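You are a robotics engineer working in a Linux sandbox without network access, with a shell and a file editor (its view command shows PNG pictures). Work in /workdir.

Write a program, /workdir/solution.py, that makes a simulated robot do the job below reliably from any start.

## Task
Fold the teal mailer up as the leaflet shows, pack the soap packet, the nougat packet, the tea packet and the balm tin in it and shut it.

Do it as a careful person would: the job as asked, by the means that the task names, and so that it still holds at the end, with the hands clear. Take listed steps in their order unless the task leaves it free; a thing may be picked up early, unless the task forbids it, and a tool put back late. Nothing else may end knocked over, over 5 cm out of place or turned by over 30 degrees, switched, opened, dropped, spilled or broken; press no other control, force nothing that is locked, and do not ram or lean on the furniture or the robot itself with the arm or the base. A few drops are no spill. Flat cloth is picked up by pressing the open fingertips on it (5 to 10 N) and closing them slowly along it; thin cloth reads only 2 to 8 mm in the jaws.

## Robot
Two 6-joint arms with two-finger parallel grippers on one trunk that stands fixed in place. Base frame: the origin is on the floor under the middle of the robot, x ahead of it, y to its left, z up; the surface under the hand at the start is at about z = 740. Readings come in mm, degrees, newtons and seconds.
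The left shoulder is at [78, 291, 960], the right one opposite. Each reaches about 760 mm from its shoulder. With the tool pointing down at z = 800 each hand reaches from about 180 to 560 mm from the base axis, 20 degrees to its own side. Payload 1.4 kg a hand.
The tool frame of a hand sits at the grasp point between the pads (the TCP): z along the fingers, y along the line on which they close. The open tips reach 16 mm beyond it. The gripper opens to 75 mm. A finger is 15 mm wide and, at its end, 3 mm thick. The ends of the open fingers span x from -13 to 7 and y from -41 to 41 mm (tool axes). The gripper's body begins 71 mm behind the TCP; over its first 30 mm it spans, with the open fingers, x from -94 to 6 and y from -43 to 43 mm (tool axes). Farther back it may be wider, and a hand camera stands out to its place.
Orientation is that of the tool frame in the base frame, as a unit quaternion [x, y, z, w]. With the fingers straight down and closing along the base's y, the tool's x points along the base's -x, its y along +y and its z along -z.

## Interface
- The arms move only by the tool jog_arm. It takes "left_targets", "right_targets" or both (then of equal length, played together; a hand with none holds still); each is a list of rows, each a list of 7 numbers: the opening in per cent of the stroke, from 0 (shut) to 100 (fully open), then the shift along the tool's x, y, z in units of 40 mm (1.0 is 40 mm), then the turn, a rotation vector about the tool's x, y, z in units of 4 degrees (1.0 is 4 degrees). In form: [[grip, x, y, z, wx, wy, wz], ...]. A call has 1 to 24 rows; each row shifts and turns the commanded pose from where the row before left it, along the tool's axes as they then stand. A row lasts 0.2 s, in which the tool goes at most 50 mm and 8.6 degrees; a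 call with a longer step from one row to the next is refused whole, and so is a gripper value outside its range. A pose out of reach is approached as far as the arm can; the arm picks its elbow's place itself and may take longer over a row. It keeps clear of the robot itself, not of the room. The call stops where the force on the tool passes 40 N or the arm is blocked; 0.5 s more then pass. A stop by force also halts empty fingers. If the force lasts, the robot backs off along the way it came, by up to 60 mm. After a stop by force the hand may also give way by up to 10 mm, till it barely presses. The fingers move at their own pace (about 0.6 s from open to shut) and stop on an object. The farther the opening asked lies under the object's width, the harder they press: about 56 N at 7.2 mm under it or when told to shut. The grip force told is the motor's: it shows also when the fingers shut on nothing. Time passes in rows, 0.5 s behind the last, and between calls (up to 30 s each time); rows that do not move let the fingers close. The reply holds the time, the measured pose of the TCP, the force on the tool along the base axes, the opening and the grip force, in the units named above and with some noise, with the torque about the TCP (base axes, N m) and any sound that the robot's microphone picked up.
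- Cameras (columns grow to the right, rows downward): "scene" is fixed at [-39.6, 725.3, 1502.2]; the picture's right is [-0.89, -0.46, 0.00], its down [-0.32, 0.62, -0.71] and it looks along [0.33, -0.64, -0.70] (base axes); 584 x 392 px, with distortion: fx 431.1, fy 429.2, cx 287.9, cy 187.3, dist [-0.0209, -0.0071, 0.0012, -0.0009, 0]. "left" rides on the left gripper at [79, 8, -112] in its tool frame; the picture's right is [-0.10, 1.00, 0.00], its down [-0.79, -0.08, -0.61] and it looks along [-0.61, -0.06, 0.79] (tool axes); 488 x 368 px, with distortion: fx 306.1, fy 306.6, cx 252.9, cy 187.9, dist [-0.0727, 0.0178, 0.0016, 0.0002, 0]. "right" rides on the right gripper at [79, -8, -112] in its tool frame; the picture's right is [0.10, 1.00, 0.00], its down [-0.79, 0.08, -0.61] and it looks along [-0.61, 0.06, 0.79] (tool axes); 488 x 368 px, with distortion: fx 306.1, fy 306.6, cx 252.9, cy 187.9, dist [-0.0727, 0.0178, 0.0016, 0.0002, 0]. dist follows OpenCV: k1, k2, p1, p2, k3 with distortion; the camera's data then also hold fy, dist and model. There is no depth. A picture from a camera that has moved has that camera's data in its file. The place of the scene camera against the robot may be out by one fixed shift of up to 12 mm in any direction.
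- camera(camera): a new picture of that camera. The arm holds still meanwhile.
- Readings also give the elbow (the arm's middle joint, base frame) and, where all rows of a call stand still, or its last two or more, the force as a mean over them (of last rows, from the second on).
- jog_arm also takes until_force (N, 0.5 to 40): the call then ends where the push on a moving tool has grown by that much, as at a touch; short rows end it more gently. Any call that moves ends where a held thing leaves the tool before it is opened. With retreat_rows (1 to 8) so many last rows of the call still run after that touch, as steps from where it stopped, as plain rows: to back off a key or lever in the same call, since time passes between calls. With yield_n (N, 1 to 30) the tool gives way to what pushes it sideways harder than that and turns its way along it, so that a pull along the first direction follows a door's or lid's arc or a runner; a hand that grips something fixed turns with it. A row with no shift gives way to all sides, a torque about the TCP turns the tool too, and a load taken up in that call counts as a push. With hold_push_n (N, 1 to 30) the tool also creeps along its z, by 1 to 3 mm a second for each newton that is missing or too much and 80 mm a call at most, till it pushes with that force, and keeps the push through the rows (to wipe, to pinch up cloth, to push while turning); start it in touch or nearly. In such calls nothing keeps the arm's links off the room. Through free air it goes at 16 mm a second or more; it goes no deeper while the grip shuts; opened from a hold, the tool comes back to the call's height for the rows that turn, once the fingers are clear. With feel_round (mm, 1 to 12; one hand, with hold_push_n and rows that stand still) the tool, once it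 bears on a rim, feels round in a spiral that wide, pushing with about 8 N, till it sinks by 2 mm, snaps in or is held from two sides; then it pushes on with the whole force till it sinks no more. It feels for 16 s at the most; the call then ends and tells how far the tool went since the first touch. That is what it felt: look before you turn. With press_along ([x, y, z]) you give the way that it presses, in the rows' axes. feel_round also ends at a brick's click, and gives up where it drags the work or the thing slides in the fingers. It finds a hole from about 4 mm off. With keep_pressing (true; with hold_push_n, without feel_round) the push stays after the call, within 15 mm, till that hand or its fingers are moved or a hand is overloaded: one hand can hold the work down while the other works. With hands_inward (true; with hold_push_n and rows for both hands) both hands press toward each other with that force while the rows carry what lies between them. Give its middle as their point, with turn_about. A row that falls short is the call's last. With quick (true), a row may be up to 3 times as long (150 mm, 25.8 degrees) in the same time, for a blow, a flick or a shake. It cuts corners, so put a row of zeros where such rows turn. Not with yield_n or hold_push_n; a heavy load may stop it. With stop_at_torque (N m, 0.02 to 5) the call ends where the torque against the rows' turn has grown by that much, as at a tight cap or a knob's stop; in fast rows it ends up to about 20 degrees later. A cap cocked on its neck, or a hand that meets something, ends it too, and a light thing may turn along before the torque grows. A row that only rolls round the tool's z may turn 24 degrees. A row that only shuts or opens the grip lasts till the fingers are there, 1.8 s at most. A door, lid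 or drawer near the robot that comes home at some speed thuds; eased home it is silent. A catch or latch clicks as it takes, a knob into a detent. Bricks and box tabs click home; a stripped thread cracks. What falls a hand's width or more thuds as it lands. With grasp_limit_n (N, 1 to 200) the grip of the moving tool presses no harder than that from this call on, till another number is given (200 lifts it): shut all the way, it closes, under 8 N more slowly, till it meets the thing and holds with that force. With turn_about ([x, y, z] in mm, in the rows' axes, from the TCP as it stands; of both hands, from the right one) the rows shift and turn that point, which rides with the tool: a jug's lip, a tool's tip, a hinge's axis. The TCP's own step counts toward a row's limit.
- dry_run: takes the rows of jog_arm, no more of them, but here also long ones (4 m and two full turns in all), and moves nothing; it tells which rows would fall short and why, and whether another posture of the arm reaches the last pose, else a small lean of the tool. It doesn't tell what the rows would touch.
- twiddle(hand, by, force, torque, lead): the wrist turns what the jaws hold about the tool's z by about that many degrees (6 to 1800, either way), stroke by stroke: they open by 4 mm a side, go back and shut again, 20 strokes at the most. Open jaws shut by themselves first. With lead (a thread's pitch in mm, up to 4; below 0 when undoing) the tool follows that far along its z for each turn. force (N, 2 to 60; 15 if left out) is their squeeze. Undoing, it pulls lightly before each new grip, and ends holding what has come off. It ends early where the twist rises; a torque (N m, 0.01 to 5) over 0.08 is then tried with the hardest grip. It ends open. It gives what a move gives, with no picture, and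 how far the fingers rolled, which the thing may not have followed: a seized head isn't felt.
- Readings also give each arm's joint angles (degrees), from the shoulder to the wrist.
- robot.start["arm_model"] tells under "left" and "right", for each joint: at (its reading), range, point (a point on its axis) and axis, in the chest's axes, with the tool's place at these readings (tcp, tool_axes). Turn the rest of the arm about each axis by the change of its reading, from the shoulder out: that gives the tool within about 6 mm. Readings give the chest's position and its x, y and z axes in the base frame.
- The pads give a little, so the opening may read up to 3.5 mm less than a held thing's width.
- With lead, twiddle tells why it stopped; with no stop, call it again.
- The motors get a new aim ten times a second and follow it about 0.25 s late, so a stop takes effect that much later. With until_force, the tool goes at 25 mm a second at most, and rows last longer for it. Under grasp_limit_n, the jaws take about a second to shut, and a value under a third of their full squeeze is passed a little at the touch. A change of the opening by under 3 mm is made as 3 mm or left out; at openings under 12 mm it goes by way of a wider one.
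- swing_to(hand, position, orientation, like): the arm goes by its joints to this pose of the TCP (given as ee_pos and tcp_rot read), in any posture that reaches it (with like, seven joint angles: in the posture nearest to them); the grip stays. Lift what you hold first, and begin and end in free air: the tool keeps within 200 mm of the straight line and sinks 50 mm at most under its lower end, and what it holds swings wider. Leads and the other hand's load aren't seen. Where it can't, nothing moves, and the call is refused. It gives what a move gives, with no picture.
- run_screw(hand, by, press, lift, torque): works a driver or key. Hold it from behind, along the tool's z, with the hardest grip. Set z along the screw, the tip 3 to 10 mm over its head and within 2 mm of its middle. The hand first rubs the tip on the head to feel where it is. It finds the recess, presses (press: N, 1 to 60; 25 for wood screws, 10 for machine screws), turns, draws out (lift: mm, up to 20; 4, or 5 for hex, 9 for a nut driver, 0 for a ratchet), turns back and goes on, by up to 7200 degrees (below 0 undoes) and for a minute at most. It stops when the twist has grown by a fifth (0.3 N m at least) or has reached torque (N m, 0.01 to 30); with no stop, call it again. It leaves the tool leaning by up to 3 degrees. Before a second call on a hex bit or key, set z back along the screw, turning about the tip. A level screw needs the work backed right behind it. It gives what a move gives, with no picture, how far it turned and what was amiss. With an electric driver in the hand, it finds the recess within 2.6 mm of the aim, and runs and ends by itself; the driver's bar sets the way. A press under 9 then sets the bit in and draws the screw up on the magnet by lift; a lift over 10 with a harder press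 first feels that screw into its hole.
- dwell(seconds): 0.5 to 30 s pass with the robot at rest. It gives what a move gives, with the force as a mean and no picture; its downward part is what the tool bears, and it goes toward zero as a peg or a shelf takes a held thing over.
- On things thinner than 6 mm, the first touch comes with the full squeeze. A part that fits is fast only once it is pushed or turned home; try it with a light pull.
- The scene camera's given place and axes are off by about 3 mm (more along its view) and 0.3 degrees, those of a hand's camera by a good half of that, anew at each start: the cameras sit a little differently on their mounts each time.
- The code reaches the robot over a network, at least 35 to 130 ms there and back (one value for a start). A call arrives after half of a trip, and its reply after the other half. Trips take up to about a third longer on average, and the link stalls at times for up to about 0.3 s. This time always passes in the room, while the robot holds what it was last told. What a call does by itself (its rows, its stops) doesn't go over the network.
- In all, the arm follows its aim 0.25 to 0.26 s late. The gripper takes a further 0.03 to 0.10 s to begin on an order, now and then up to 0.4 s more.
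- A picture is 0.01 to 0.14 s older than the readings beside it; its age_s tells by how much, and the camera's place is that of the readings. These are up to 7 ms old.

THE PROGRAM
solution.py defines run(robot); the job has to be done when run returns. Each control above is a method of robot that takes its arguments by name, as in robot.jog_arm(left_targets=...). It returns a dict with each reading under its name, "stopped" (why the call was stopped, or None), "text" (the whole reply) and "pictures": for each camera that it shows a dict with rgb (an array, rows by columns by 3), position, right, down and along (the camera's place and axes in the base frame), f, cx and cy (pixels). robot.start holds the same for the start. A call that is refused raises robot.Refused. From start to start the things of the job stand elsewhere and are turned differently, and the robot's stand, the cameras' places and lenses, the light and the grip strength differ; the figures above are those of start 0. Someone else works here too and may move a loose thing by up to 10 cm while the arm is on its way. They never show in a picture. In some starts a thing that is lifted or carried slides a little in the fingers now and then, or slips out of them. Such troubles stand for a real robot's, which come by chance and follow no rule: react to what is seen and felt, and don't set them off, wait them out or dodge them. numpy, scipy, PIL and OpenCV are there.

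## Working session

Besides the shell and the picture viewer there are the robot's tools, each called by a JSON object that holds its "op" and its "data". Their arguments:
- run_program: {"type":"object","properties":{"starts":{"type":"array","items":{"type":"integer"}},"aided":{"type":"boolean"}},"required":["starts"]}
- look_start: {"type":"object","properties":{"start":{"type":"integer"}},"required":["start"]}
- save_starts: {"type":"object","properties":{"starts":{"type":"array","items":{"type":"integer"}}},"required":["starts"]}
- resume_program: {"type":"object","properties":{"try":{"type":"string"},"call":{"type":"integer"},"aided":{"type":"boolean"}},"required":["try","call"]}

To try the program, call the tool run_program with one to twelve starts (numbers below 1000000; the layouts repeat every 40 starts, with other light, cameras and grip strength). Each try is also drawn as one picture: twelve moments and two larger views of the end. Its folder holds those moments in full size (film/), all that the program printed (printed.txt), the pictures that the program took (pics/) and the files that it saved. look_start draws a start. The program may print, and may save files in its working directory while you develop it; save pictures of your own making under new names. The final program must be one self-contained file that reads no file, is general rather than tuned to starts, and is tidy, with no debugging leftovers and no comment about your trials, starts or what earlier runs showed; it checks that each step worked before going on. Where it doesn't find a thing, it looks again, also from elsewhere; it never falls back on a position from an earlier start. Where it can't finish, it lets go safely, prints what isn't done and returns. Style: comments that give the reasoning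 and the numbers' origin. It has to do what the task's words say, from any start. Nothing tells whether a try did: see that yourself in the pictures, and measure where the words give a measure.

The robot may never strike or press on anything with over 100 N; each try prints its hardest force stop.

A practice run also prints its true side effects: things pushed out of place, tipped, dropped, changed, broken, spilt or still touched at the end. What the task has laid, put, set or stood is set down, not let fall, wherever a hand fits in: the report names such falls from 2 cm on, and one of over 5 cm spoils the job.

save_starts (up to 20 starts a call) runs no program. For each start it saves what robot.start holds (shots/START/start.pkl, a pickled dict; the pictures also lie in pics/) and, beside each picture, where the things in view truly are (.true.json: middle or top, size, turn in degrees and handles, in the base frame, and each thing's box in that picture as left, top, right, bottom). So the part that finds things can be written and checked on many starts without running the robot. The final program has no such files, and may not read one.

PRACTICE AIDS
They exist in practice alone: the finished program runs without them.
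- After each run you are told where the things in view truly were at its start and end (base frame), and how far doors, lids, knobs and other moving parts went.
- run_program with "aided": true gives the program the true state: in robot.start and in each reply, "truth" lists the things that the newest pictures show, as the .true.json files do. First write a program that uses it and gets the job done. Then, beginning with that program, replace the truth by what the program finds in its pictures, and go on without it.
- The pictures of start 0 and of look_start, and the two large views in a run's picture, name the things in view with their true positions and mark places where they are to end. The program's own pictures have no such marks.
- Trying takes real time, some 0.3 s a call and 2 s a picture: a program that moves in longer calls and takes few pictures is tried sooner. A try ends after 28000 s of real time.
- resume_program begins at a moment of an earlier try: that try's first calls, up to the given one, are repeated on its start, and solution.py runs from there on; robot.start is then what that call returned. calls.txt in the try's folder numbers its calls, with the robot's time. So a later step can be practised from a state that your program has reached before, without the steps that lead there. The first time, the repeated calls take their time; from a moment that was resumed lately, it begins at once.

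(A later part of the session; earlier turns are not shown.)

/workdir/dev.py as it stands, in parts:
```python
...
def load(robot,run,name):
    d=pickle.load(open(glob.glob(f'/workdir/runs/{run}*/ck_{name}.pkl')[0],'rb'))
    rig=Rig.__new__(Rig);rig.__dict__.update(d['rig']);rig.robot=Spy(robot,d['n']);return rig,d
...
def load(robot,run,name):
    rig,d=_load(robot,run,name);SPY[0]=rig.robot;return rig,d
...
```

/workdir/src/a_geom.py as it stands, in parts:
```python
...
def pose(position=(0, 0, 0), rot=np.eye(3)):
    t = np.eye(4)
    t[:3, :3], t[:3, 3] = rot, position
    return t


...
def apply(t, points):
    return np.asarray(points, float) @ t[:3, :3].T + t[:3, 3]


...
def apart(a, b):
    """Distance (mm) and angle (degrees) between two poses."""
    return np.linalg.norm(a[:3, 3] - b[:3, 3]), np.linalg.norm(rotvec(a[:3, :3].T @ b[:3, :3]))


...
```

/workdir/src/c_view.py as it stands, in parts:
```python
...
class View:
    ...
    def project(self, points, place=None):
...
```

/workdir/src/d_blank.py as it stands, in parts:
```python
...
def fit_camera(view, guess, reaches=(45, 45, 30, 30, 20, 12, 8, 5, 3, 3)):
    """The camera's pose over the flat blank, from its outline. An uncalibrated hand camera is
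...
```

{"op": "run_program", "data": {"starts": [0,1,3,7,10,13,14,18], "aided": true}}

```text
start 0: the program ran to its end; ended at 85 s after 60 calls; force stops 0; side effects: none; picture: runs/078_start0/film.png
truly, at the start (base frame, mm): teal mailer middle [308.0, 36.0, 741.0], turned -134.0 degrees; soap packet middle [346.0, 397.0, 751.0], turned -120.0 degrees; teal mailer inside top [311.0, 33.0, 743.0], turned -134.0 degrees; nougat packet middle [340.0, 476.0, 750.0], turned -24.0 degrees; tea packet middle [282.0, -228.0, 751.0], turned -160.0 degrees; teal mailer right back ear middle [286.0, -109.0, 741.0], turned to 0.0 degrees (shut 90.0, open 0.0); teal mailer right lid wing middle [357.0, -160.0, 741.0], turned to 0.0 degrees (shut 90.0, open 0.0); teal mailer back wall middle [370.0, -24.0, 741.0], turned to -0.0 degrees (shut 90.0, open 0.0); teal mailer lid middle [431.0, -82.0, 741.0], turned to -0.0 degrees (shut 90.0, open 0.0); teal mailer right outer wall middle [220.0, -57.0, 741.0], turned to -0.0 degrees (shut 90.0, open 0.0); teal mailer right wall top middle [198.0, -80.0, 741.0], turned to 0.0 degrees (shut 90.0, open 0.0); teal mailer tuck flap middle [489.0, -137.0, 741.0], turned to -0.0 degrees (shut 90.0, open 0.0); teal mailer left front ear middle [330.0, 180.0, 741.0], turned to -0.0 degrees (shut 90.0, open 0.0); teal mailer front wall middle [247.0, 94.0, 741.0], turned to 0.0 degrees (shut 90.0, open 0.0); teal mailer left back ear middle [452.0, 64.0, 741.0], turned to 0.0 degrees (shut 90.0, open 0.0); teal mailer left lid wing middle [506.0, -4.0, 741.0], turned to 0.0 degrees (shut 90.0, open 0.0)
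truly, at the end (base frame, mm): teal mailer middle [308.0, 36.0, 741.0], turned -134.0 degrees; soap packet middle [346.0, 397.0, 751.0], turned -120.0 degrees; teal mailer inside top [311.0, 33.0, 743.0], turned -134.0 degrees; nougat packet middle [340.0, 476.0, 750.0], turned -24.0 degrees; tea packet middle [282.0, -228.0, 751.0], turned -160.0 degrees; balm tin middle [329.0, -405.0, 751.0], turned 84.0 degrees; teal mailer left front ear middle [330.0, 180.0, 741.0], turned to -0.0 degrees (shut 90.0, open 0.0); teal mailer right lid wing middle [357.0, -160.0, 741.0], turned to 0.0 degrees (shut 90.0, open 0.0); teal mailer left wall top middle [419.0, 151.0, 741.0], turned to 0.0 degrees (shut 90.0, open 0.0); teal mailer left inner wall middle [441.0, 174.0, 741.0], turned to 0.0 degrees (shut 90.0, open 0.0); teal mailer left outer wall middle [396.0, 128.0, 741.0], turned to -0.0 degrees (shut 90.0, open 0.0); teal mailer right back ear middle [286.0, -109.0, 741.0], turned to 0.0 degrees (shut 90.0, open 0.0); teal mailer front wall middle [247.0, 94.0, 741.0], turned to 0.0 degrees (shut 90.0, open 0.0); teal mailer tuck flap middle [489.0, -137.0, 741.0], turned to -0.0 degrees (shut 90.0, open 0.0); teal mailer lid middle [431.0, -82.0, 741.0], turned to -0.0 degrees (shut 90.0, open 0.0); teal mailer right inner wall middle [176.0, -103.0, 741.0], turned to 0.0 degrees (shut 90.0, open 0.0)
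truly, parts that move: teal mailer right back ear turns from 90 (shut) to 0 (open) degrees: 0 at the start, 0 to 0 on the way, 0 at the end; teal mailer right lid wing turns from 90 (shut) to 0 (open) degrees: 0 at the start, 0 to 0 on the way, 0 at the end; teal mailer back wall turns from 90 (shut) to 0 (open) degrees: -0 at the start, -0 to -0 on the way, -0 at the end; teal mailer lid turns from 90 (shut) to 0 (open) degrees: -0 at the start, -0 to -0 on the way, -0 at the end; teal mailer right outer wall turns from 90 (shut) to 0 (open) degrees: -0 at the start, -0 to -0 on the way, -0 at the end; teal mailer right wall top turns from 90 (shut) to 0 (open) degrees: 0 at the start, 0 to 0 on the way, 0 at the end; teal mailer tuck flap turns from 90 (shut) to 0 (open) degrees: -0 at the start, -0 to -0 on the way, -0 at the end; teal mailer left front ear turns from 90 (shut) to 0 (open) degrees: -0 at the start, -0 to -0 on the way, -0 at the end

start 1: the program ran to its end; ended at 140 s after 98 calls; force stops 0; side effects: none; picture: runs/078_start1/film.png
truly, at the start (base frame, mm): teal mailer middle [455.0, -31.0, 741.0], turned -176.0 degrees; soap packet middle [672.0, 163.0, 751.0], turned 48.0 degrees; teal mailer inside top [455.0, -35.0, 743.0], turned -176.0 degrees; nougat packet middle [485.0, 163.0, 750.0], turned 162.0 degrees; tea packet middle [357.0, -493.0, 751.0], turned -107.0 degrees; balm tin middle [510.0, -445.0, 751.0], turned -77.0 degrees; teal mailer right lid wing middle [358.0, -207.0, 741.0], turned to 0.0 degrees (shut 90.0, open 0.0); teal mailer right back ear middle [341.0, -122.0, 741.0], turned to 0.0 degrees (shut 90.0, open 0.0); teal mailer lid middle [466.0, -200.0, 741.0], turned to -0.0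 degrees (shut 90.0, open 0.0); teal mailer tuck flap middle [470.0, -280.0, 741.0], turned to -0.0 degrees (shut 90.0, open 0.0); teal mailer back wall middle [460.0, -116.0, 741.0], turned to -0.0 degrees (shut 90.0, open 0.0); teal mailer right outer wall middle [328.0, -39.0, 741.0], turned to -0.0 degrees (shut 90.0, open 0.0); teal mailer right wall top middle [296.0, -41.0, 741.0], turned to -0.0 degrees (shut 90.0, open 0.0); teal mailer right inner wall middle [264.0, -42.0, 741.0], turned to -0.0 degrees (shut 90.0, open 0.0); teal mailer left lid wing middle [574.0, -194.0, 741.0], turned to 0.0 degrees (shut 90.0, open 0.0); teal mailer right front ear middle [330.0, 46.0, 741.0], turned to -0.0 degrees (shut 90.0, open 0.0)
truly, at the end (base frame, mm): teal mailer middle [455.0, -31.0, 741.0], turned -176.0 degrees; soap packet middle [672.0, 163.0, 751.0], turned 48.0 degrees; teal mailer inside top [455.0, -35.0, 743.0], turned -176.0 degrees; nougat packet middle [485.0, 163.0, 750.0], turned 162.0 degrees; tea packet middle [357.0, -493.0, 751.0], turned -107.0 degrees; balm tin middle [510.0, -445.0, 751.0], turned -77.0 degrees; teal mailer right lid wing middle [358.0, -207.0, 741.0], turned to 0.0 degrees (shut 90.0, open 0.0); teal mailer right back ear middle [341.0, -122.0, 741.0], turned to 0.0 degrees (shut 90.0, open 0.0); teal mailer tuck flap middle [470.0, -280.0, 741.0], turned to -0.0 degrees (shut 90.0, open 0.0); teal mailer lid middle [466.0, -200.0, 741.0], turned to -0.0 degrees (shut 90.0, open 0.0); teal mailer back wall middle [460.0, -116.0, 741.0], turned to -0.0 degrees (shut 90.0, open 0.0); teal mailer right front ear middle [330.0, 46.0, 741.0], turned to -0.0 degrees (shut 90.0, open 0.0); teal mailer right wall top middle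 [296.0, -41.0, 741.0], turned to -0.0 degrees (shut 90.0, open 0.0); teal mailer right outer wall middle [328.0, -39.0, 741.0], turned to -0.0 degrees (shut 90.0, open 0.0); teal mailer right inner wall middle [264.0, -42.0, 741.0], turned to -0.0 degrees (shut 90.0, open 0.0); teal mailer front wall middle [450.0, 54.0, 741.0], turned to 0.0 degrees (shut 90.0, open 0.0)
truly, parts that move: teal mailer right lid wing turns from 90 (shut) to 0 (open) degrees: 0 at the start, 0 to 0 on the way, 0 at the end; teal mailer right back ear turns from 90 (shut) to 0 (open) degrees: 0 at the start, 0 to 0 on the way, 0 at the end; teal mailer lid turns from 90 (shut) to 0 (open) degrees: -0 at the start, -0 to -0 on the way, -0 at the end; teal mailer tuck flap turns from 90 (shut) to 0 (open) degrees: -0 at the start, -0 to -0 on the way, -0 at the end; teal mailer back wall turns from 90 (shut) to 0 (open) degrees: -0 at the start, -0 to -0 on the way, -0 at the end; teal mailer right outer wall turns from 90 (shut) to 0 (open) degrees: -0 at the start, -0 to -0 on the way, -0 at the end; teal mailer right wall top turns from 90 (shut) to 0 (open) degrees: -0 at the start, -0 to -0 on the way, -0 at the end; teal mailer right inner wall turns from 90 (shut) to 0 (open) degrees: -0 at the start, -0 to -0 on the way, -0 at the end

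start 3: the program ran to its end; ended at 130 s after 89 calls; force stops 0; side effects: none; picture: runs/078_start3/film.png
truly, at the start (base frame, mm): teal mailer middle [314.0, 166.0, 741.0], turned -51.0 degrees; soap packet middle [204.0, 453.0, 751.0], turned -92.0 degrees; teal mailer inside top [317.0, 168.0, 743.0], turned -51.0 degrees; nougat packet middle [289.0, 451.0, 750.0], turned 81.0 degrees; tea packet middle [377.0, -189.0, 751.0], turned 7.0 degrees; balm tin middle [417.0, -291.0, 751.0], turned 146.0 degrees; teal mailer right front ear middle [325.0, 20.0, 741.0], turned to -0.0 degrees (shut 90.0, open 0.0); teal mailer front wall middle [248.0, 112.0, 741.0], turned to 0.0 degrees (shut 90.0, open 0.0); teal mailer right outer wall middle [395.0, 67.0, 741.0], turned to -0.0 degrees (shut 90.0, open 0.0); teal mailer right wall top middle [415.0, 42.0, 741.0], turned to 0.0 degrees (shut 90.0, open 0.0); teal mailer right inner wall middle [435.0, 17.0, 741.0], turned to 0.0 degrees (shut 90.0, open 0.0); teal mailer left back ear middle [303.0, 312.0, 741.0], turned to 0.0 degrees (shut 90.0, open 0.0); teal mailer left outer wall middle [233.0, 265.0, 741.0], turned to -0.0 degrees (shut 90.0, open 0.0); teal mailer left wall top middle [213.0, 290.0, 741.0], turned to 0.0 degrees (shut 90.0, open 0.0); teal mailer back wall middle [380.0, 220.0, 741.0], turned to -0.0 degrees (shut 90.0, open 0.0); teal mailer left inner wall middle [193.0, 314.0, 741.0], turned to 0.0 degrees (shut 90.0, open 0.0)
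truly, at the end (base frame, mm): teal mailer middle [314.0, 166.0, 741.0], turned -51.0 degrees; soap packet middle [204.0, 453.0, 751.0], turned -92.0 degrees; teal mailer inside top [317.0, 168.0, 743.0], turned -51.0 degrees; nougat packet middle [289.0, 451.0, 750.0], turned 81.0 degrees; tea packet middle [377.0, -189.0, 751.0], turned 7.0 degrees; balm tin middle [417.0, -291.0, 751.0], turned 146.0 degrees; teal mailer left back ear middle [303.0, 312.0, 741.0], turned to 0.0 degrees (shut 90.0, open 0.0); teal mailer back wall middle [380.0, 220.0, 741.0], turned to -0.0 degrees (shut 90.0, open 0.0); teal mailer left outer wall middle [233.0, 265.0, 741.0], turned to -0.0 degrees (shut 90.0, open 0.0); teal mailer left wall top middle [213.0, 290.0, 741.0], turned to 0.0 degrees (shut 90.0, open 0.0); teal mailer left lid wing middle [377.0, 357.0, 741.0], turned to 0.0 degrees (shut 90.0, open 0.0); teal mailer lid middle [445.0, 273.0, 741.0], turned to -0.0 degrees (shut 90.0, open 0.0); teal mailer left inner wall middle [193.0, 314.0, 741.0], turned to 0.0 degrees (shut 90.0, open 0.0); teal mailer left front ear middle [173.0, 205.0, 741.0], turned to -0.0 degrees (shut 90.0, open 0.0); teal mailer front wall middle [248.0, 112.0, 741.0], turned to 0.0 degrees (shut 90.0, open 0.0); teal mailer right back ear middle [455.0, 126.0, 741.0], turned to 0.0 degrees (shut 90.0, open 0.0)
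truly, parts that move: teal mailer right front ear turns from 90 (shut) to 0 (open) degrees: -0 at the start, -0 to -0 on the way, -0 at the end; teal mailer front wall turns from 90 (shut) to 0 (open) degrees: 0 at the start, 0 to 0 on the way, 0 at the end; teal mailer right outer wall turns from 90 (shut) to 0 (open) degrees: -0 at the start, -0 to -0 on the way, -0 at the end; teal mailer right wall top turns from 90 (shut) to 0 (open) degrees: 0 at the start, 0 to 0 on the way, 0 at the end; teal mailer right inner wall turns from 90 (shut) to 0 (open) degrees: 0 at the start, 0 to 0 on the way, 0 at the end; teal mailer left back ear turns from 90 (shut) to 0 (open) degrees: 0 at the start, 0 to 0 on the way, 0 at the end; teal mailer left outer wall turns from 90 (shut) to 0 (open) degrees: -0 at the start, -0 to -0 on the way, -0 at the end; teal mailer left wall top turns from 90 (shut) to 0 (open) degrees: 0 at the start, 0 to 0 on the way, 0 at the end

start 7: the program ran to its end; ended at 127 s after 88 calls; force stops 0; side effects: none; picture: runs/078_start7/film.png
truly, at the start (base frame, mm): teal mailer middle [501.0, 51.0, 741.0], turned 84.0 degrees; soap packet middle [486.0, 477.0, 751.0], turned 68.0 degrees; teal mailer inside top [497.0, 51.0, 743.0], turned 84.0 degrees; nougat packet middle [561.0, 369.0, 750.0], turned 100.0 degrees; tea packet middle [422.0, -259.0, 751.0], turned -77.0 degrees; balm tin middle [296.0, -128.0, 751.0], turned 29.0 degrees; teal mailer left lid wing middle [320.0, -38.0, 741.0], turned to 0.0 degrees (shut 90.0, open 0.0); teal mailer left back ear middle [404.0, -59.0, 741.0], turned to 0.0 degrees (shut 90.0, open 0.0); teal mailer tuck flap middle [253.0, 79.0, 741.0], turned to -0.0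 degrees (shut 90.0, open 0.0); teal mailer lid middle [333.0, 70.0, 741.0], turned to -0.0 degrees (shut 90.0, open 0.0); teal mailer back wall middle [416.0, 60.0, 741.0], turned to -0.0 degrees (shut 90.0, open 0.0); teal mailer left outer wall middle [487.0, -76.0, 741.0], turned to -0.0 degrees (shut 90.0, open 0.0); teal mailer left wall top middle [483.0, -108.0, 741.0], turned to 0.0 degrees (shut 90.0, open 0.0); teal mailer left inner wall middle [480.0, -140.0, 741.0], turned to 0.0 degrees (shut 90.0, open 0.0); teal mailer right lid wing middle [344.0, 178.0, 741.0], turned to 0.0 degrees (shut 90.0, open 0.0); teal mailer right back ear middle [431.0, 179.0, 741.0], turned to 0.0 degrees (shut 90.0, open 0.0)
truly, at the end (base frame, mm): teal mailer middle [501.0, 51.0, 741.0], turned 84.0 degrees; soap packet middle [486.0, 477.0, 751.0], turned 68.0 degrees; teal mailer inside top [497.0, 51.0, 743.0], turned 84.0 degrees; nougat packet middle [561.0, 369.0, 750.0], turned 100.0 degrees; tea packet middle [422.0, -259.0, 751.0], turned -77.0 degrees; balm tin middle [296.0, -128.0, 751.0], turned 29.0 degrees; teal mailer right lid wing middle [344.0, 178.0, 741.0], turned to 0.0 degrees (shut 90.0, open 0.0); teal mailer right back ear middle [431.0, 179.0, 741.0], turned to 0.0 degrees (shut 90.0, open 0.0); teal mailer left inner wall middle [480.0, -140.0, 741.0], turned to 0.0 degrees (shut 90.0, open 0.0); teal mailer lid middle [333.0, 70.0, 741.0], turned to -0.0 degrees (shut 90.0, open 0.0); teal mailer left wall top middle [483.0, -108.0, 741.0], turned to 0.0 degrees (shut 90.0, open 0.0); teal mailer left back ear middle [404.0, -59.0, 741.0], turned to 0.0 degrees (shut 90.0, open 0.0); teal mailer right inner wall middle [523.0, 241.0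, 741.0], turned to 0.0 degrees (shut 90.0, open 0.0); teal mailer tuck flap middle [253.0, 79.0, 741.0], turned to -0.0 degrees (shut 90.0, open 0.0); teal mailer right wall top middle [520.0, 210.0, 741.0], turned to 0.0 degrees (shut 90.0, open 0.0); teal mailer left lid wing middle [320.0, -38.0, 741.0], turned to 0.0 degrees (shut 90.0, open 0.0)
truly, parts that move: teal mailer left lid wing turns from 90 (shut) to 0 (open) degrees: 0 at the start, 0 to 0 on the way, 0 at the end; teal mailer left back ear turns from 90 (shut) to 0 (open) degrees: 0 at the start, 0 to 0 on the way, 0 at the end; teal mailer tuck flap turns from 90 (shut) to 0 (open) degrees: -0 at the start, -0 to -0 on the way, -0 at the end; teal mailer lid turns from 90 (shut) to 0 (open) degrees: -0 at the start, -0 to -0 on the way, -0 at the end; teal mailer back wall turns from 90 (shut) to 0 (open) degrees: -0 at the start, -0 to -0 on the way, -0 at the end; teal mailer left outer wall turns from 90 (shut) to 0 (open) degrees: -0 at the start, -0 to -0 on the way, -0 at the end; teal mailer left wall top turns from 90 (shut) to 0 (open) degrees: 0 at the start, 0 to 0 on the way, 0 at the end; teal mailer left inner wall turns from 90 (shut) to 0 (open) degrees: 0 at the start, 0 to 0 on the way, 0 at the end

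start 10: the program ran to its end; ended at 12 s after 7 calls; force stops 0; side effects: none; picture: runs/078_start10/film.png
truly, at the start (base frame, mm): teal mailer middle [303.0, -163.0, 741.0], turned -14.0 degrees; soap packet middle [193.0, 130.0, 751.0], turned 75.0 degrees; teal mailer inside top [304.0, -159.0, 743.0], turned -14.0 degrees; nougat packet middle [292.0, 197.0, 750.0], turned 173.0 degrees; tea packet middle [235.0, -547.0, 751.0], turned -50.0 degrees; balm tin middle [463.0, -475.0, 751.0], turned 91.0 degrees; teal mailer back wall middle [324.0, -80.0, 741.0], turned to -0.0 degrees (shut 90.0, open 0.0); teal mailer left back ear middle [207.0, -52.0, 741.0], turned to 0.0 degrees (shut 90.0, open 0.0); teal mailer left lid wing middle [240.0, 29.0, 741.0], turned to 0.0 degrees (shut 90.0, open 0.0); teal mailer lid middle [344.0, 2.0, 741.0], turned to -0.0 degrees (shut 90.0, open 0.0); teal mailer left outer wall middle [180.0, -132.0, 741.0], turned to -0.0 degrees (shut 90.0, open 0.0); teal mailer tuck flap middle [364.0, 80.0, 741.0], turned to -0.0 degrees (shut 90.0, open 0.0); teal mailer right lid wing middle [450.0, -24.0, 741.0], turned to 0.0 degrees (shut 90.0, open 0.0); teal mailer right back ear middle [440.0, -110.0, 741.0], turned to 0.0 degrees (shut 90.0, open 0.0); teal mailer left front ear middle [166.0, -215.0, 741.0], turned to -0.0 degrees (shut 90.0, open 0.0); teal mailer front wall middle [282.0, -245.0, 741.0], turned to 0.0 degrees (shut 90.0, open 0.0)
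truly, at the end (base frame, mm): teal mailer middle [303.0, -163.0, 741.0], turned -14.0 degrees; soap packet middle [193.0, 130.0, 751.0], turned 75.0 degrees; teal mailer inside top [304.0, -159.0, 743.0], turned -14.0 degrees; nougat packet middle [292.0, 197.0, 750.0], turned 173.0 degrees; tea packet middle [235.0, -547.0, 751.0], turned -50.0 degrees; balm tin middle [463.0, -475.0, 751.0], turned 91.0 degrees; teal mailer back wall middle [324.0, -80.0, 741.0], turned to -0.0 degrees (shut 90.0, open 0.0); teal mailer lid middle [344.0, 2.0, 741.0], turned to -0.0 degrees (shut 90.0, open 0.0); teal mailer left back ear middle [207.0, -52.0, 741.0], turned to 0.0 degrees (shut 90.0, open 0.0); teal mailer left lid wing middle [240.0, 29.0, 741.0], turned to 0.0 degrees (shut 90.0, open 0.0); teal mailer right back ear middle [440.0, -110.0, 741.0], turned to 0.0 degrees (shut 90.0, open 0.0); teal mailer right lid wing middle [450.0, -24.0, 741.0], turned to 0.0 degrees (shut 90.0, open 0.0); teal mailer left outer wall middle [180.0, -132.0, 741.0], turned to -0.0 degrees (shut 90.0, open 0.0); teal mailer tuck flap middle [364.0, 80.0, 741.0], turned to -0.0 degrees (shut 90.0, open 0.0); teal mailer right outer wall middle [427.0, -194.0, 741.0], turned to -0.0 degrees (shut 90.0, open 0.0); teal mailer left wall top middle [148.0, -124.0, 741.0], turned to -0.0 degrees (shut 90.0, open 0.0)
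truly, parts that move: teal mailer back wall turns from 90 (shut) to 0 (open) degrees: -0 at the start, -0 to -0 on the way, -0 at the end; teal mailer left back ear turns from 90 (shut) to 0 (open) degrees: 0 at the start, 0 to 0 on the way, 0 at the end; teal mailer left lid wing turns from 90 (shut) to 0 (open) degrees: 0 at the start, 0 to 0 on the way, 0 at the end; teal mailer lid turns from 90 (shut) to 0 (open) degrees: -0 at the start, -0 to -0 on the way, -0 at the end; teal mailer left outer wall turns from 90 (shut) to 0 (open) degrees: -0 at the start, -0 to -0 on the way, -0 at the end; teal mailer tuck flap turns from 90 (shut) to 0 (open) degrees: -0 at the start, -0 to -0 on the way, -0 at the end; teal mailer right lid wing turns from 90 (shut) to 0 (open) degrees: 0 at the start, 0 to 0 on the way, 0 at the end; teal mailer right back ear turns from 90 (shut) to 0 (open) degrees: 0 at the start, 0 to 0 on the way, 0 at the end

start 13: the program ran to its end; ended at 79 s after 57 calls; force stops 0; side effects: none; picture: runs/078_start13/film.png
truly, at the start (base frame, mm): teal mailer middle [409.0, -154.0, 741.0], turned 32.0 degrees; soap packet middle [369.0, 302.0, 751.0], turned 11.0 degrees; teal mailer inside top [407.0, -150.0, 743.0], turned 32.0 degrees; nougat packet middle [492.0, 212.0, 750.0], turned 119.0 degrees; tea packet middle [473.0, -366.0, 751.0], turned -78.0 degrees; balm tin middle [642.0, -396.0, 751.0], turned -76.0 degrees; teal mailer left outer wall middle [301.0, -222.0, 741.0], turned to -0.0 degrees (shut 90.0, open 0.0); teal mailer left wall top middle [274.0, -239.0, 741.0], turned to 0.0 degrees (shut 90.0, open 0.0); teal mailer left front ear middle [352.0, -289.0, 741.0], turned to -0.0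 degrees (shut 90.0, open 0.0); teal mailer left inner wall middle [247.0, -256.0, 741.0], turned to 0.0 degrees (shut 90.0, open 0.0); teal mailer left back ear middle [263.0, -146.0, 741.0], turned to 0.0 degrees (shut 90.0, open 0.0); teal mailer front wall middle [454.0, -226.0, 741.0], turned to 0.0 degrees (shut 90.0, open 0.0); teal mailer back wall middle [363.0, -81.0, 741.0], turned to -0.0 degrees (shut 90.0, open 0.0); teal mailer left lid wing middle [227.0, -67.0, 741.0], turned to 0.0 degrees (shut 90.0, open 0.0); teal mailer lid middle [319.0, -10.0, 741.0], turned to -0.0 degrees (shut 90.0, open 0.0); teal mailer right outer wall middle [517.0, -86.0, 741.0], turned to -0.0 degrees (shut 90.0, open 0.0)
truly, at the end (base frame, mm): teal mailer middle [409.0, -154.0, 741.0], turned 32.0 degrees; soap packet middle [369.0, 302.0, 751.0], turned 11.0 degrees; teal mailer inside top [407.0, -150.0, 743.0], turned 32.0 degrees; nougat packet middle [492.0, 212.0, 750.0], turned 119.0 degrees; tea packet middle [473.0, -366.0, 751.0], turned -78.0 degrees; balm tin middle [642.0, -396.0, 751.0], turned -76.0 degrees; teal mailer left front ear middle [352.0, -289.0, 741.0], turned to -0.0 degrees (shut 90.0, open 0.0); teal mailer left outer wall middle [301.0, -222.0, 741.0], turned to -0.0 degrees (shut 90.0, open 0.0); teal mailer left wall top middle [274.0, -239.0, 741.0], turned to 0.0 degrees (shut 90.0, open 0.0); teal mailer left inner wall middle [247.0, -256.0, 741.0], turned to 0.0 degrees (shut 90.0, open 0.0); teal mailer left back ear middle [263.0, -146.0, 741.0], turned to 0.0 degrees (shut 90.0, open 0.0); teal mailer front wall middle [454.0, -226.0, 741.0], turned to 0.0 degrees (shut 90.0, open 0.0); teal mailer back wall middle [363.0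, -81.0, 741.0], turned to -0.0 degrees (shut 90.0, open 0.0); teal mailer tuck flap middle [276.0, 58.0, 741.0], turned to -0.0 degrees (shut 90.0, open 0.0); teal mailer left lid wing middle [227.0, -67.0, 741.0], turned to 0.0 degrees (shut 90.0, open 0.0); teal mailer right lid wing middle [410.0, 48.0, 741.0], turned to 0.0 degrees (shut 90.0, open 0.0)
truly, parts that move: teal mailer left outer wall turns from 90 (shut) to 0 (open) degrees: -0 at the start, -0 to -0 on the way, -0 at the end; teal mailer left wall top turns from 90 (shut) to 0 (open) degrees: 0 at the start, 0 to 0 on the way, 0 at the end; teal mailer left front ear turns from 90 (shut) to 0 (open) degrees: -0 at the start, -0 to -0 on the way, -0 at the end; teal mailer left inner wall turns from 90 (shut) to 0 (open) degrees: 0 at the start, 0 to 0 on the way, 0 at the end; teal mailer left back ear turns from 90 (shut) to 0 (open) degrees: 0 at the start, 0 to 0 on the way, 0 at the end; teal mailer front wall turns from 90 (shut) to 0 (open) degrees: 0 at the start, 0 to 0 on the way, 0 at the end; teal mailer back wall turns from 90 (shut) to 0 (open) degrees: -0 at the start, -0 to -0 on the way, -0 at the end; teal mailer left lid wing turns from 90 (shut) to 0 (open) degrees: 0 at the start, 0 to 0 on the way, 0 at the end

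start 14: the program ran to its end; ended at 83 s after 60 calls; force stops 0; side effects: none; picture: runs/078_start14/film.png
truly, at the start (base frame, mm): teal mailer middle [533.0, 69.0, 741.0], turned 144.0 degrees; soap packet middle [468.0, 360.0, 751.0], turned 99.0 degrees; teal mailer inside top [530.0, 66.0, 743.0], turned 144.0 degrees; nougat packet middle [573.0, 332.0, 750.0], turned 177.0 degrees; tea packet middle [507.0, -373.0, 751.0], turned -122.0 degrees; balm tin middle [403.0, -327.0, 751.0], turned -47.0 degrees; teal mailer right inner wall middle [377.0, 181.0, 741.0], turned to 0.0 degrees (shut 90.0, open 0.0); teal mailer right wall top middle [403.0, 162.0, 741.0], turned to 0.0 degrees (shut 90.0, open 0.0); teal mailer right outer wall middle [429.0, 144.0, 741.0], turned to -0.0 degrees (shut 90.0, open 0.0); teal mailer right back ear middle [386.0, 71.0, 741.0], turned to 0.0 degrees (shut 90.0, open 0.0); teal mailer right front ear middle [485.0, 207.0, 741.0], turned to -0.0 degrees (shut 90.0, open 0.0); teal mailer tuck flap middle [387.0, -134.0, 741.0], turned to -0.0 degrees (shut 90.0, open 0.0); teal mailer right lid wing middle [345.0, -6.0, 741.0], turned to 0.0 degrees (shut 90.0, open 0.0); teal mailer lid middle [434.0, -68.0, 741.0], turned to -0.0 degrees (shut 90.0, open 0.0); teal mailer back wall middle [483.0, 0.0, 741.0], turned to -0.0 degrees (shut 90.0, open 0.0); teal mailer front wall middle [583.0, 138.0, 741.0], turned to 0.0 degrees (shut 90.0, open 0.0)
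truly, at the end (base frame, mm): teal mailer middle [533.0, 69.0, 741.0], turned 144.0 degrees; soap packet middle [468.0, 360.0, 751.0], turned 99.0 degrees; teal mailer inside top [530.0, 66.0, 743.0], turned 144.0 degrees; nougat packet middle [573.0, 332.0, 750.0], turned 177.0 degrees; tea packet middle [507.0, -373.0, 751.0], turned -122.0 degrees; balm tin middle [403.0, -327.0, 751.0], turned -47.0 degrees; teal mailer right inner wall middle [377.0, 181.0, 741.0], turned to 0.0 degrees (shut 90.0, open 0.0); teal mailer right wall top middle [403.0, 162.0, 741.0], turned to 0.0 degrees (shut 90.0, open 0.0); teal mailer tuck flap middle [387.0, -134.0, 741.0], turned to -0.0 degrees (shut 90.0, open 0.0); teal mailer right outer wall middle [429.0, 144.0, 741.0], turned to -0.0 degrees (shut 90.0, open 0.0); teal mailer right front ear middle [485.0, 207.0, 741.0], turned to -0.0 degrees (shut 90.0, open 0.0); teal mailer right back ear middle [386.0, 71.0, 741.0], turned to 0.0 degrees (shut 90.0, open 0.0); teal mailer lid middle [434.0, -68.0, 741.0], turned to -0.0 degrees (shut 90.0, open 0.0); teal mailer left lid wing middle [521.0, -132.0, 741.0], turned to 0.0 degrees (shut 90.0, open 0.0); teal mailer right lid wing middle [345.0, -6.0, 741.0], turned to 0.0 degrees (shut 90.0, open 0.0); teal mailer front wall middle [583.0, 138.0, 741.0], turned to 0.0 degrees (shut 90.0, open 0.0)
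truly, parts that move: teal mailer right inner wall turns from 90 (shut) to 0 (open) degrees: 0 at the start, 0 to 0 on the way, 0 at the end; teal mailer right wall top turns from 90 (shut) to 0 (open) degrees: 0 at the start, 0 to 0 on the way, 0 at the end; teal mailer right outer wall turns from 90 (shut) to 0 (open) degrees: -0 at the start, -0 to -0 on the way, -0 at the end; teal mailer right back ear turns from 90 (shut) to 0 (open) degrees: 0 at the start, 0 to 0 on the way, 0 at the end; teal mailer right front ear turns from 90 (shut) to 0 (open) degrees: -0 at the start, -0 to -0 on the way, -0 at the end; teal mailer tuck flap turns from 90 (shut) to 0 (open) degrees: -0 at the start, -0 to -0 on the way, -0 at the end; teal mailer right lid wing turns from 90 (shut) to 0 (open) degrees: 0 at the start, 0 to 0 on the way, 0 at the end; teal mailer lid turns from 90 (shut) to 0 (open) degrees: -0 at the start, -0 to -0 on the way, -0 at the end

start 18: the program ran to its end; ended at 80 s after 60 calls; force stops 0; side effects: none; picture: runs/078_start18/film.png
truly, at the start (base frame, mm): teal mailer middle [470.0, 43.0, 741.0], turned -113.0 degrees; soap packet middle [432.0, 327.0, 751.0], turned 75.0 degrees; teal mailer inside top [474.0, 41.0, 743.0], turned -113.0 degrees; nougat packet middle [548.0, 322.0, 750.0], turned 137.0 degrees; tea packet middle [640.0, -392.0, 751.0], turned -59.0 degrees; balm tin middle [469.0, -277.0, 751.0], turned 93.0 degrees; teal mailer right inner wall middle [395.0, -133.0, 741.0], turned to 0.0 degrees (shut 90.0, open 0.0); teal mailer right wall top middle [407.0, -104.0, 741.0], turned to 0.0 degrees (shut 90.0, open 0.0); teal mailer right outer wall middle [420.0, -74.0, 741.0],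 turned to -0.0 degrees (shut 90.0, open 0.0); teal mailer right front ear middle [346.0, -34.0, 741.0], turned to -0.0 degrees (shut 90.0, open 0.0); teal mailer right back ear middle [500.0, -101.0, 741.0], turned to 0.0 degrees (shut 90.0, open 0.0); teal mailer right lid wing middle [584.0, -124.0, 741.0], turned to 0.0 degrees (shut 90.0, open 0.0); teal mailer front wall middle [392.0, 76.0, 741.0], turned to 0.0 degrees (shut 90.0, open 0.0); teal mailer back wall middle [549.0, 9.0, 741.0], turned to -0.0 degrees (shut 90.0, open 0.0); teal mailer lid middle [626.0, -24.0, 741.0], turned to -0.0 degrees (shut 90.0, open 0.0); teal mailer left front ear middle [441.0, 186.0, 741.0], turned to -0.0 degrees (shut 90.0, open 0.0)
truly, at the end (base frame, mm): teal mailer middle [470.0, 43.0, 741.0], turned -113.0 degrees; soap packet middle [432.0, 327.0, 751.0], turned 75.0 degrees; teal mailer inside top [474.0, 41.0, 743.0], turned -113.0 degrees; nougat packet middle [548.0, 322.0, 750.0], turned 137.0 degrees; tea packet middle [640.0, -392.0, 751.0], turned -59.0 degrees; balm tin middle [469.0, -277.0, 751.0], turned 93.0 degrees; teal mailer left front ear middle [441.0, 186.0, 741.0], turned to -0.0 degrees (shut 90.0, open 0.0); teal mailer right inner wall middle [395.0, -133.0, 741.0], turned to 0.0 degrees (shut 90.0, open 0.0); teal mailer front wall middle [392.0, 76.0, 741.0], turned to 0.0 degrees (shut 90.0, open 0.0); teal mailer right wall top middle [407.0, -104.0, 741.0], turned to 0.0 degrees (shut 90.0, open 0.0); teal mailer left outer wall middle [521.0, 160.0, 741.0], turned to -0.0 degrees (shut 90.0, open 0.0); teal mailer left wall top middle [534.0, 190.0, 741.0], turned to 0.0 degrees (shut 90.0, open 0.0); teal mailer left inner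 wall middle [546.0, 219.0, 741.0], turned to 0.0 degrees (shut 90.0, open 0.0); teal mailer right outer wall middle [420.0, -74.0, 741.0], turned to -0.0 degrees (shut 90.0, open 0.0); teal mailer right front ear middle [346.0, -34.0, 741.0], turned to -0.0 degrees (shut 90.0, open 0.0); teal mailer right back ear middle [500.0, -101.0, 741.0], turned to 0.0 degrees (shut 90.0, open 0.0)
truly, parts that move: teal mailer right inner wall turns from 90 (shut) to 0 (open) degrees: 0 at the start, 0 to 0 on the way, 0 at the end; teal mailer right wall top turns from 90 (shut) to 0 (open) degrees: 0 at the start, 0 to 0 on the way, 0 at the end; teal mailer right outer wall turns from 90 (shut) to 0 (open) degrees: -0 at the start, -0 to -0 on the way, -0 at the end; teal mailer right front ear turns from 90 (shut) to 0 (open) degrees: -0 at the start, -0 to -0 on the way, -0 at the end; teal mailer right back ear turns from 90 (shut) to 0 (open) degrees: 0 at the start, 0 to 0 on the way, 0 at the end; teal mailer right lid wing turns from 90 (shut) to 0 (open) degrees: 0 at the start, 0 to 0 on the way, 0 at the end; teal mailer front wall turns from 90 (shut) to 0 (open) degrees: 0 at the start, 0 to 0 on the way, 0 at the end; teal mailer back wall turns from 90 (shut) to 0 (open) degrees: -0 at the start, -0 to -0 on the way, -0 at the end
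```

```bash
cd /workdir && for d in runs/078*; do echo $d; cat $d/log.txt; done
```

```text
runs/078_start0
blank [304.  24.] -132 0.73 | #0 x=308 y=36 yaw=-134
calibrated [6, 6] 0.81 [297.4  36.5] -134.3 | #39 
== checkpoint cal at call 60
wall 75
runs/078_start1
blank [456. -36.] -177 0.88 | #0 x=455 y=-31 yaw=-176
again [3, 6] | #30 
blank [444. -32.] -177 0.73 | #34 
again [3, 6] | #64 
blank [444. -32.] -177 0.75 | #68 
again [3, 6] | #98 
Traceback (most recent call last):
  File "/workdir/dev.py", line 73, in run
    try: f(robot)
         ~^^^^^^^
  File "solution.py", line 8, in run
    F.calibrate();V=F.look_round();F.park(*HANDS);V+=[rig.look(h) for h in HANDS]+[rig.picture('scene')];truth.update(spy.truth)
    ~~~~~~~~~~~^^
  File "/workdir/src/j_job.py", line 53, in calibrate
    raise Trouble("the hand cameras' pictures of the mailer don't agree")
dev.Trouble: the hand cameras' pictures of the mailer don't agree

wall 119
runs/078_start10
blank [ 304. -168.] -15 0.76 | #0 x=303 y=-163 yaw=-14
   #5 left hand out of reach, approached as far as the arm can: row 10 (row 10: the arm would meet the other arm; short by 6.0 mm and 3.0 degrees)
   restated right 11.5 [-0.1 -0.6  0.7] None | #6 
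   restated left 12.2 [ 0.1 -0.9  0.2] None | #7 
(robot)
         ~^^^^^^^
  File "solution.py", line 8, in run
    F.calibrate();V=F.look_round();F.park(*HANDS);V+=[rig.look(h) for h in HANDS]+[rig.picture('scene')];truth.update(spy.truth)
    ~~~~~~~~~~~^^
  File "/workdir/src/j_job.py", line 39, in calibrate
    rig.travel({hand: spot}, {hand: STROKE})
    ~~~~~~~~~~^^^^^^^^^^^^^^^^^^^^^^^^^^^^^^
  File "/workdir/src/b_arm.py", line 246, in travel
    raise Trouble("an arm was stopped on its way")
dev.Trouble: an arm was stopped on its way

wall 10
runs/078_start13
blank [ 416. -136.] 33 0.77 | #0 x=409 y=-154 yaw=32
calibrated [5, 6] 0.78 [ 402.6 -155.1] 31.4 | #36 
== checkpoint cal at call 57
wall 71
runs/078_start14
blank [528.  80.] 147 0.87 | #0 x=533 y=69 yaw=144
calibrated [6, 6] 0.75 [530.1  68.4] 143.9 | #39 
== checkpoint cal at call 60
wall 75
runs/078_start18
blank [468.  44.] -114 0.9 | #0 x=470 y=43 yaw=-113
calibrated [6, 6] 0.71 [467.1  53.6] -111.7 | #39 
== checkpoint cal at call 60
wall 72
runs/078_start3
blank [312. 168.] -51 0.86 | #0 x=314 y=166 yaw=-51
again [6, 2] | #27 
blank [312. 172.] -51 0.88 | #31 
again [6, 2] | #58 
blank [312. 172.] -51 0.88 | #62 
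again [6, 2] | #89 
Traceback (most recent call last):
  File "/workdir/dev.py", line 73, in run
    try: f(robot)
         ~^^^^^^^
  File "solution.py", line 8, in run
    F.calibrate();V=F.look_round();F.park(*HANDS);V+=[rig.look(h) for h in HANDS]+[rig.picture('scene')];truth.update(spy.truth)
    ~~~~~~~~~~~^^
  File "/workdir/src/j_job.py", line 53, in calibrate
    raise Trouble("the hand cameras' pictures of the mailer don't agree")
dev.Trouble: the hand cameras' pictures of the mailer don't agree

wall 113
runs/078_start7
blank [504.  64.] 84 0.88 | #0 x=501 y=51 yaw=84
again [6, 3] | #30 
blank [504.  56.] 84 0.93 | #34 
calibrated [6, 4] 0.63 [491.1  44.6] 82.4 | #67 
== checkpoint cal at call 88
wall 108
```

```bash
cd /workdir; cat > t11.py <<'E'
from dev import *
import sys
tp=np.load('truepose.npy');ims=[]
for s in (1,3,7):
    V=pickle.load(open(f'runs/078_start{s}/calviews.pkl','rb'));B=pose([*tp[s,:2],740],rz(np.degrees(tp[s,2])))
    o=[]
    for v in V[:12]:
        f=fit_camera(v,inv(B)@v.place)
        o.append(v.name[0]+('-' if f is None else '%d/%.0f'%(len(f[1][0]),apart(f[0],inv(B)@v.place)[1])))
        if f is None and len(ims)<6:
            im=v.rgb[...,::-1].copy();cv2.polylines(im,[v.project(apply(B,np.c_[OUTLINE,0*OUTLINE[:,0]])).astype(np.int32)],True,(0,0,255));im[v.warm]=im[v.warm]//2+[0,0,60];ims.append(cv2.resize(im,None,fx=.8,fy=.8))
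    print(s,len(V),o)
while len(ims)<6: ims.append(0*ims[0])
cv2.imwrite('v/a.png',np.vstack([np.hstack(ims[:3]),np.hstack(ims[3:])]))
E
python t11.py
```

```text
1 27 ['l134/5', 'l135/5', 'l163/6', 'r248/5', 'r112/5', 'r128/6', 'r145/6', 'r118/5', 'r122/6', 'l147/5', 'l132/5', 'l163/6']
3 24 ['l214/4', 'l118/4', 'l136/3', 'l124/4', 'l62/4', 'l136/4', 'r134/3', 'r195/4', 'l210/4', 'l117/4', 'l139/3', 'l123/4']
7 19 ['l229/2', 'l109/2', 'l131/2', 'l139/2', 'l116/2', 'l133/2', 'r121/4', 'r114/4', 'r171/5', 'l221/2', 'l110/2', 'l132/2']Traceback (most recent call last):
  File "/workdir/t11.py", line 13, in <module>
    while len(ims)<6: ims.append(0*ims[0])
                                   ~~~^^^
IndexError: list index out of range
```

View /workdir/v/a.png

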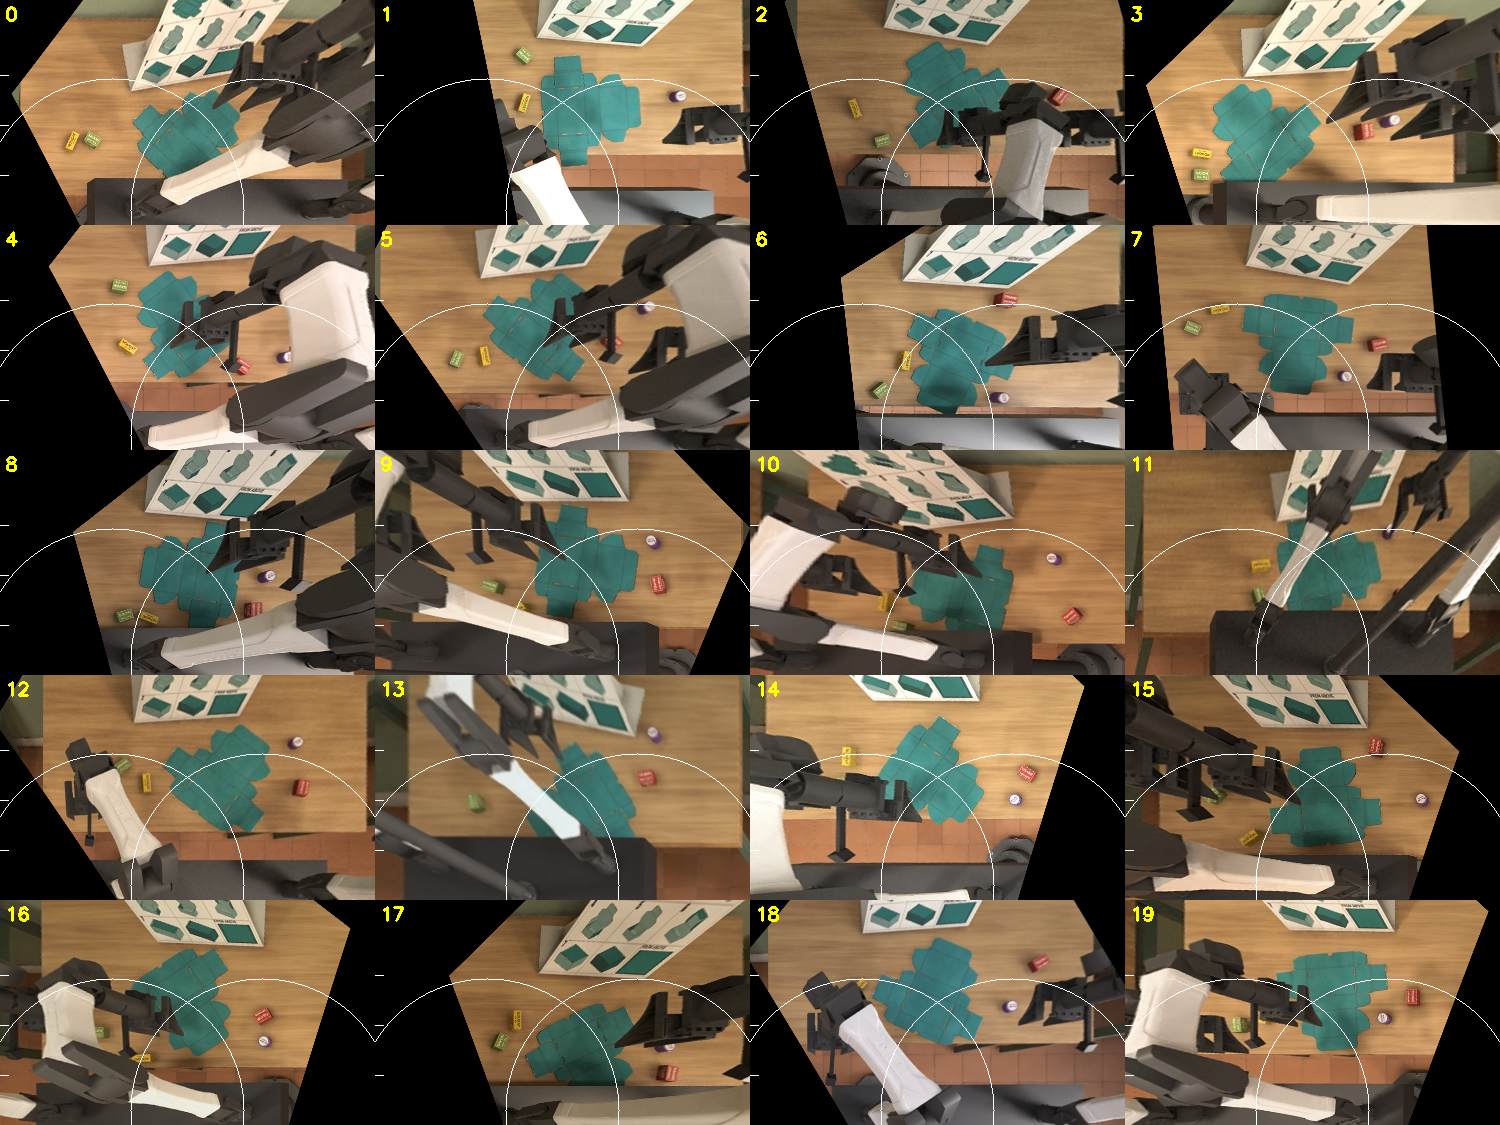

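```bash
cd /workdir && cat > t11.py <<'E'
from dev import *
rows=[]
for s in (0,14):
    d=pickle.load(open(f'runs/078_start{s}/views.pkl','rb'));ims=[]
    for v in [d['V'][i] for i in (0,2,4,7)]:
        im=v.rgb[...,::-1].copy();cv2.polylines(im,[v.project(apply(d['B'],np.c_[OUTLINE,0*OUTLINE[:,0]])).astype(np.int32)],True,(0,0,255))
        im[cv2.morphologyEx(v.clear,cv2.MORPH_GRADIENT,np.ones((2,2)))>0]=255;ims.append(cv2.resize(im,None,fx=.75,fy=.75,interpolation=cv2.INTER_AREA))
    rows.append(np.hstack(ims))
cv2.imwrite('v/a.png',np.vstack(rows))
E
python t11.py
```

```text
(no output)
```

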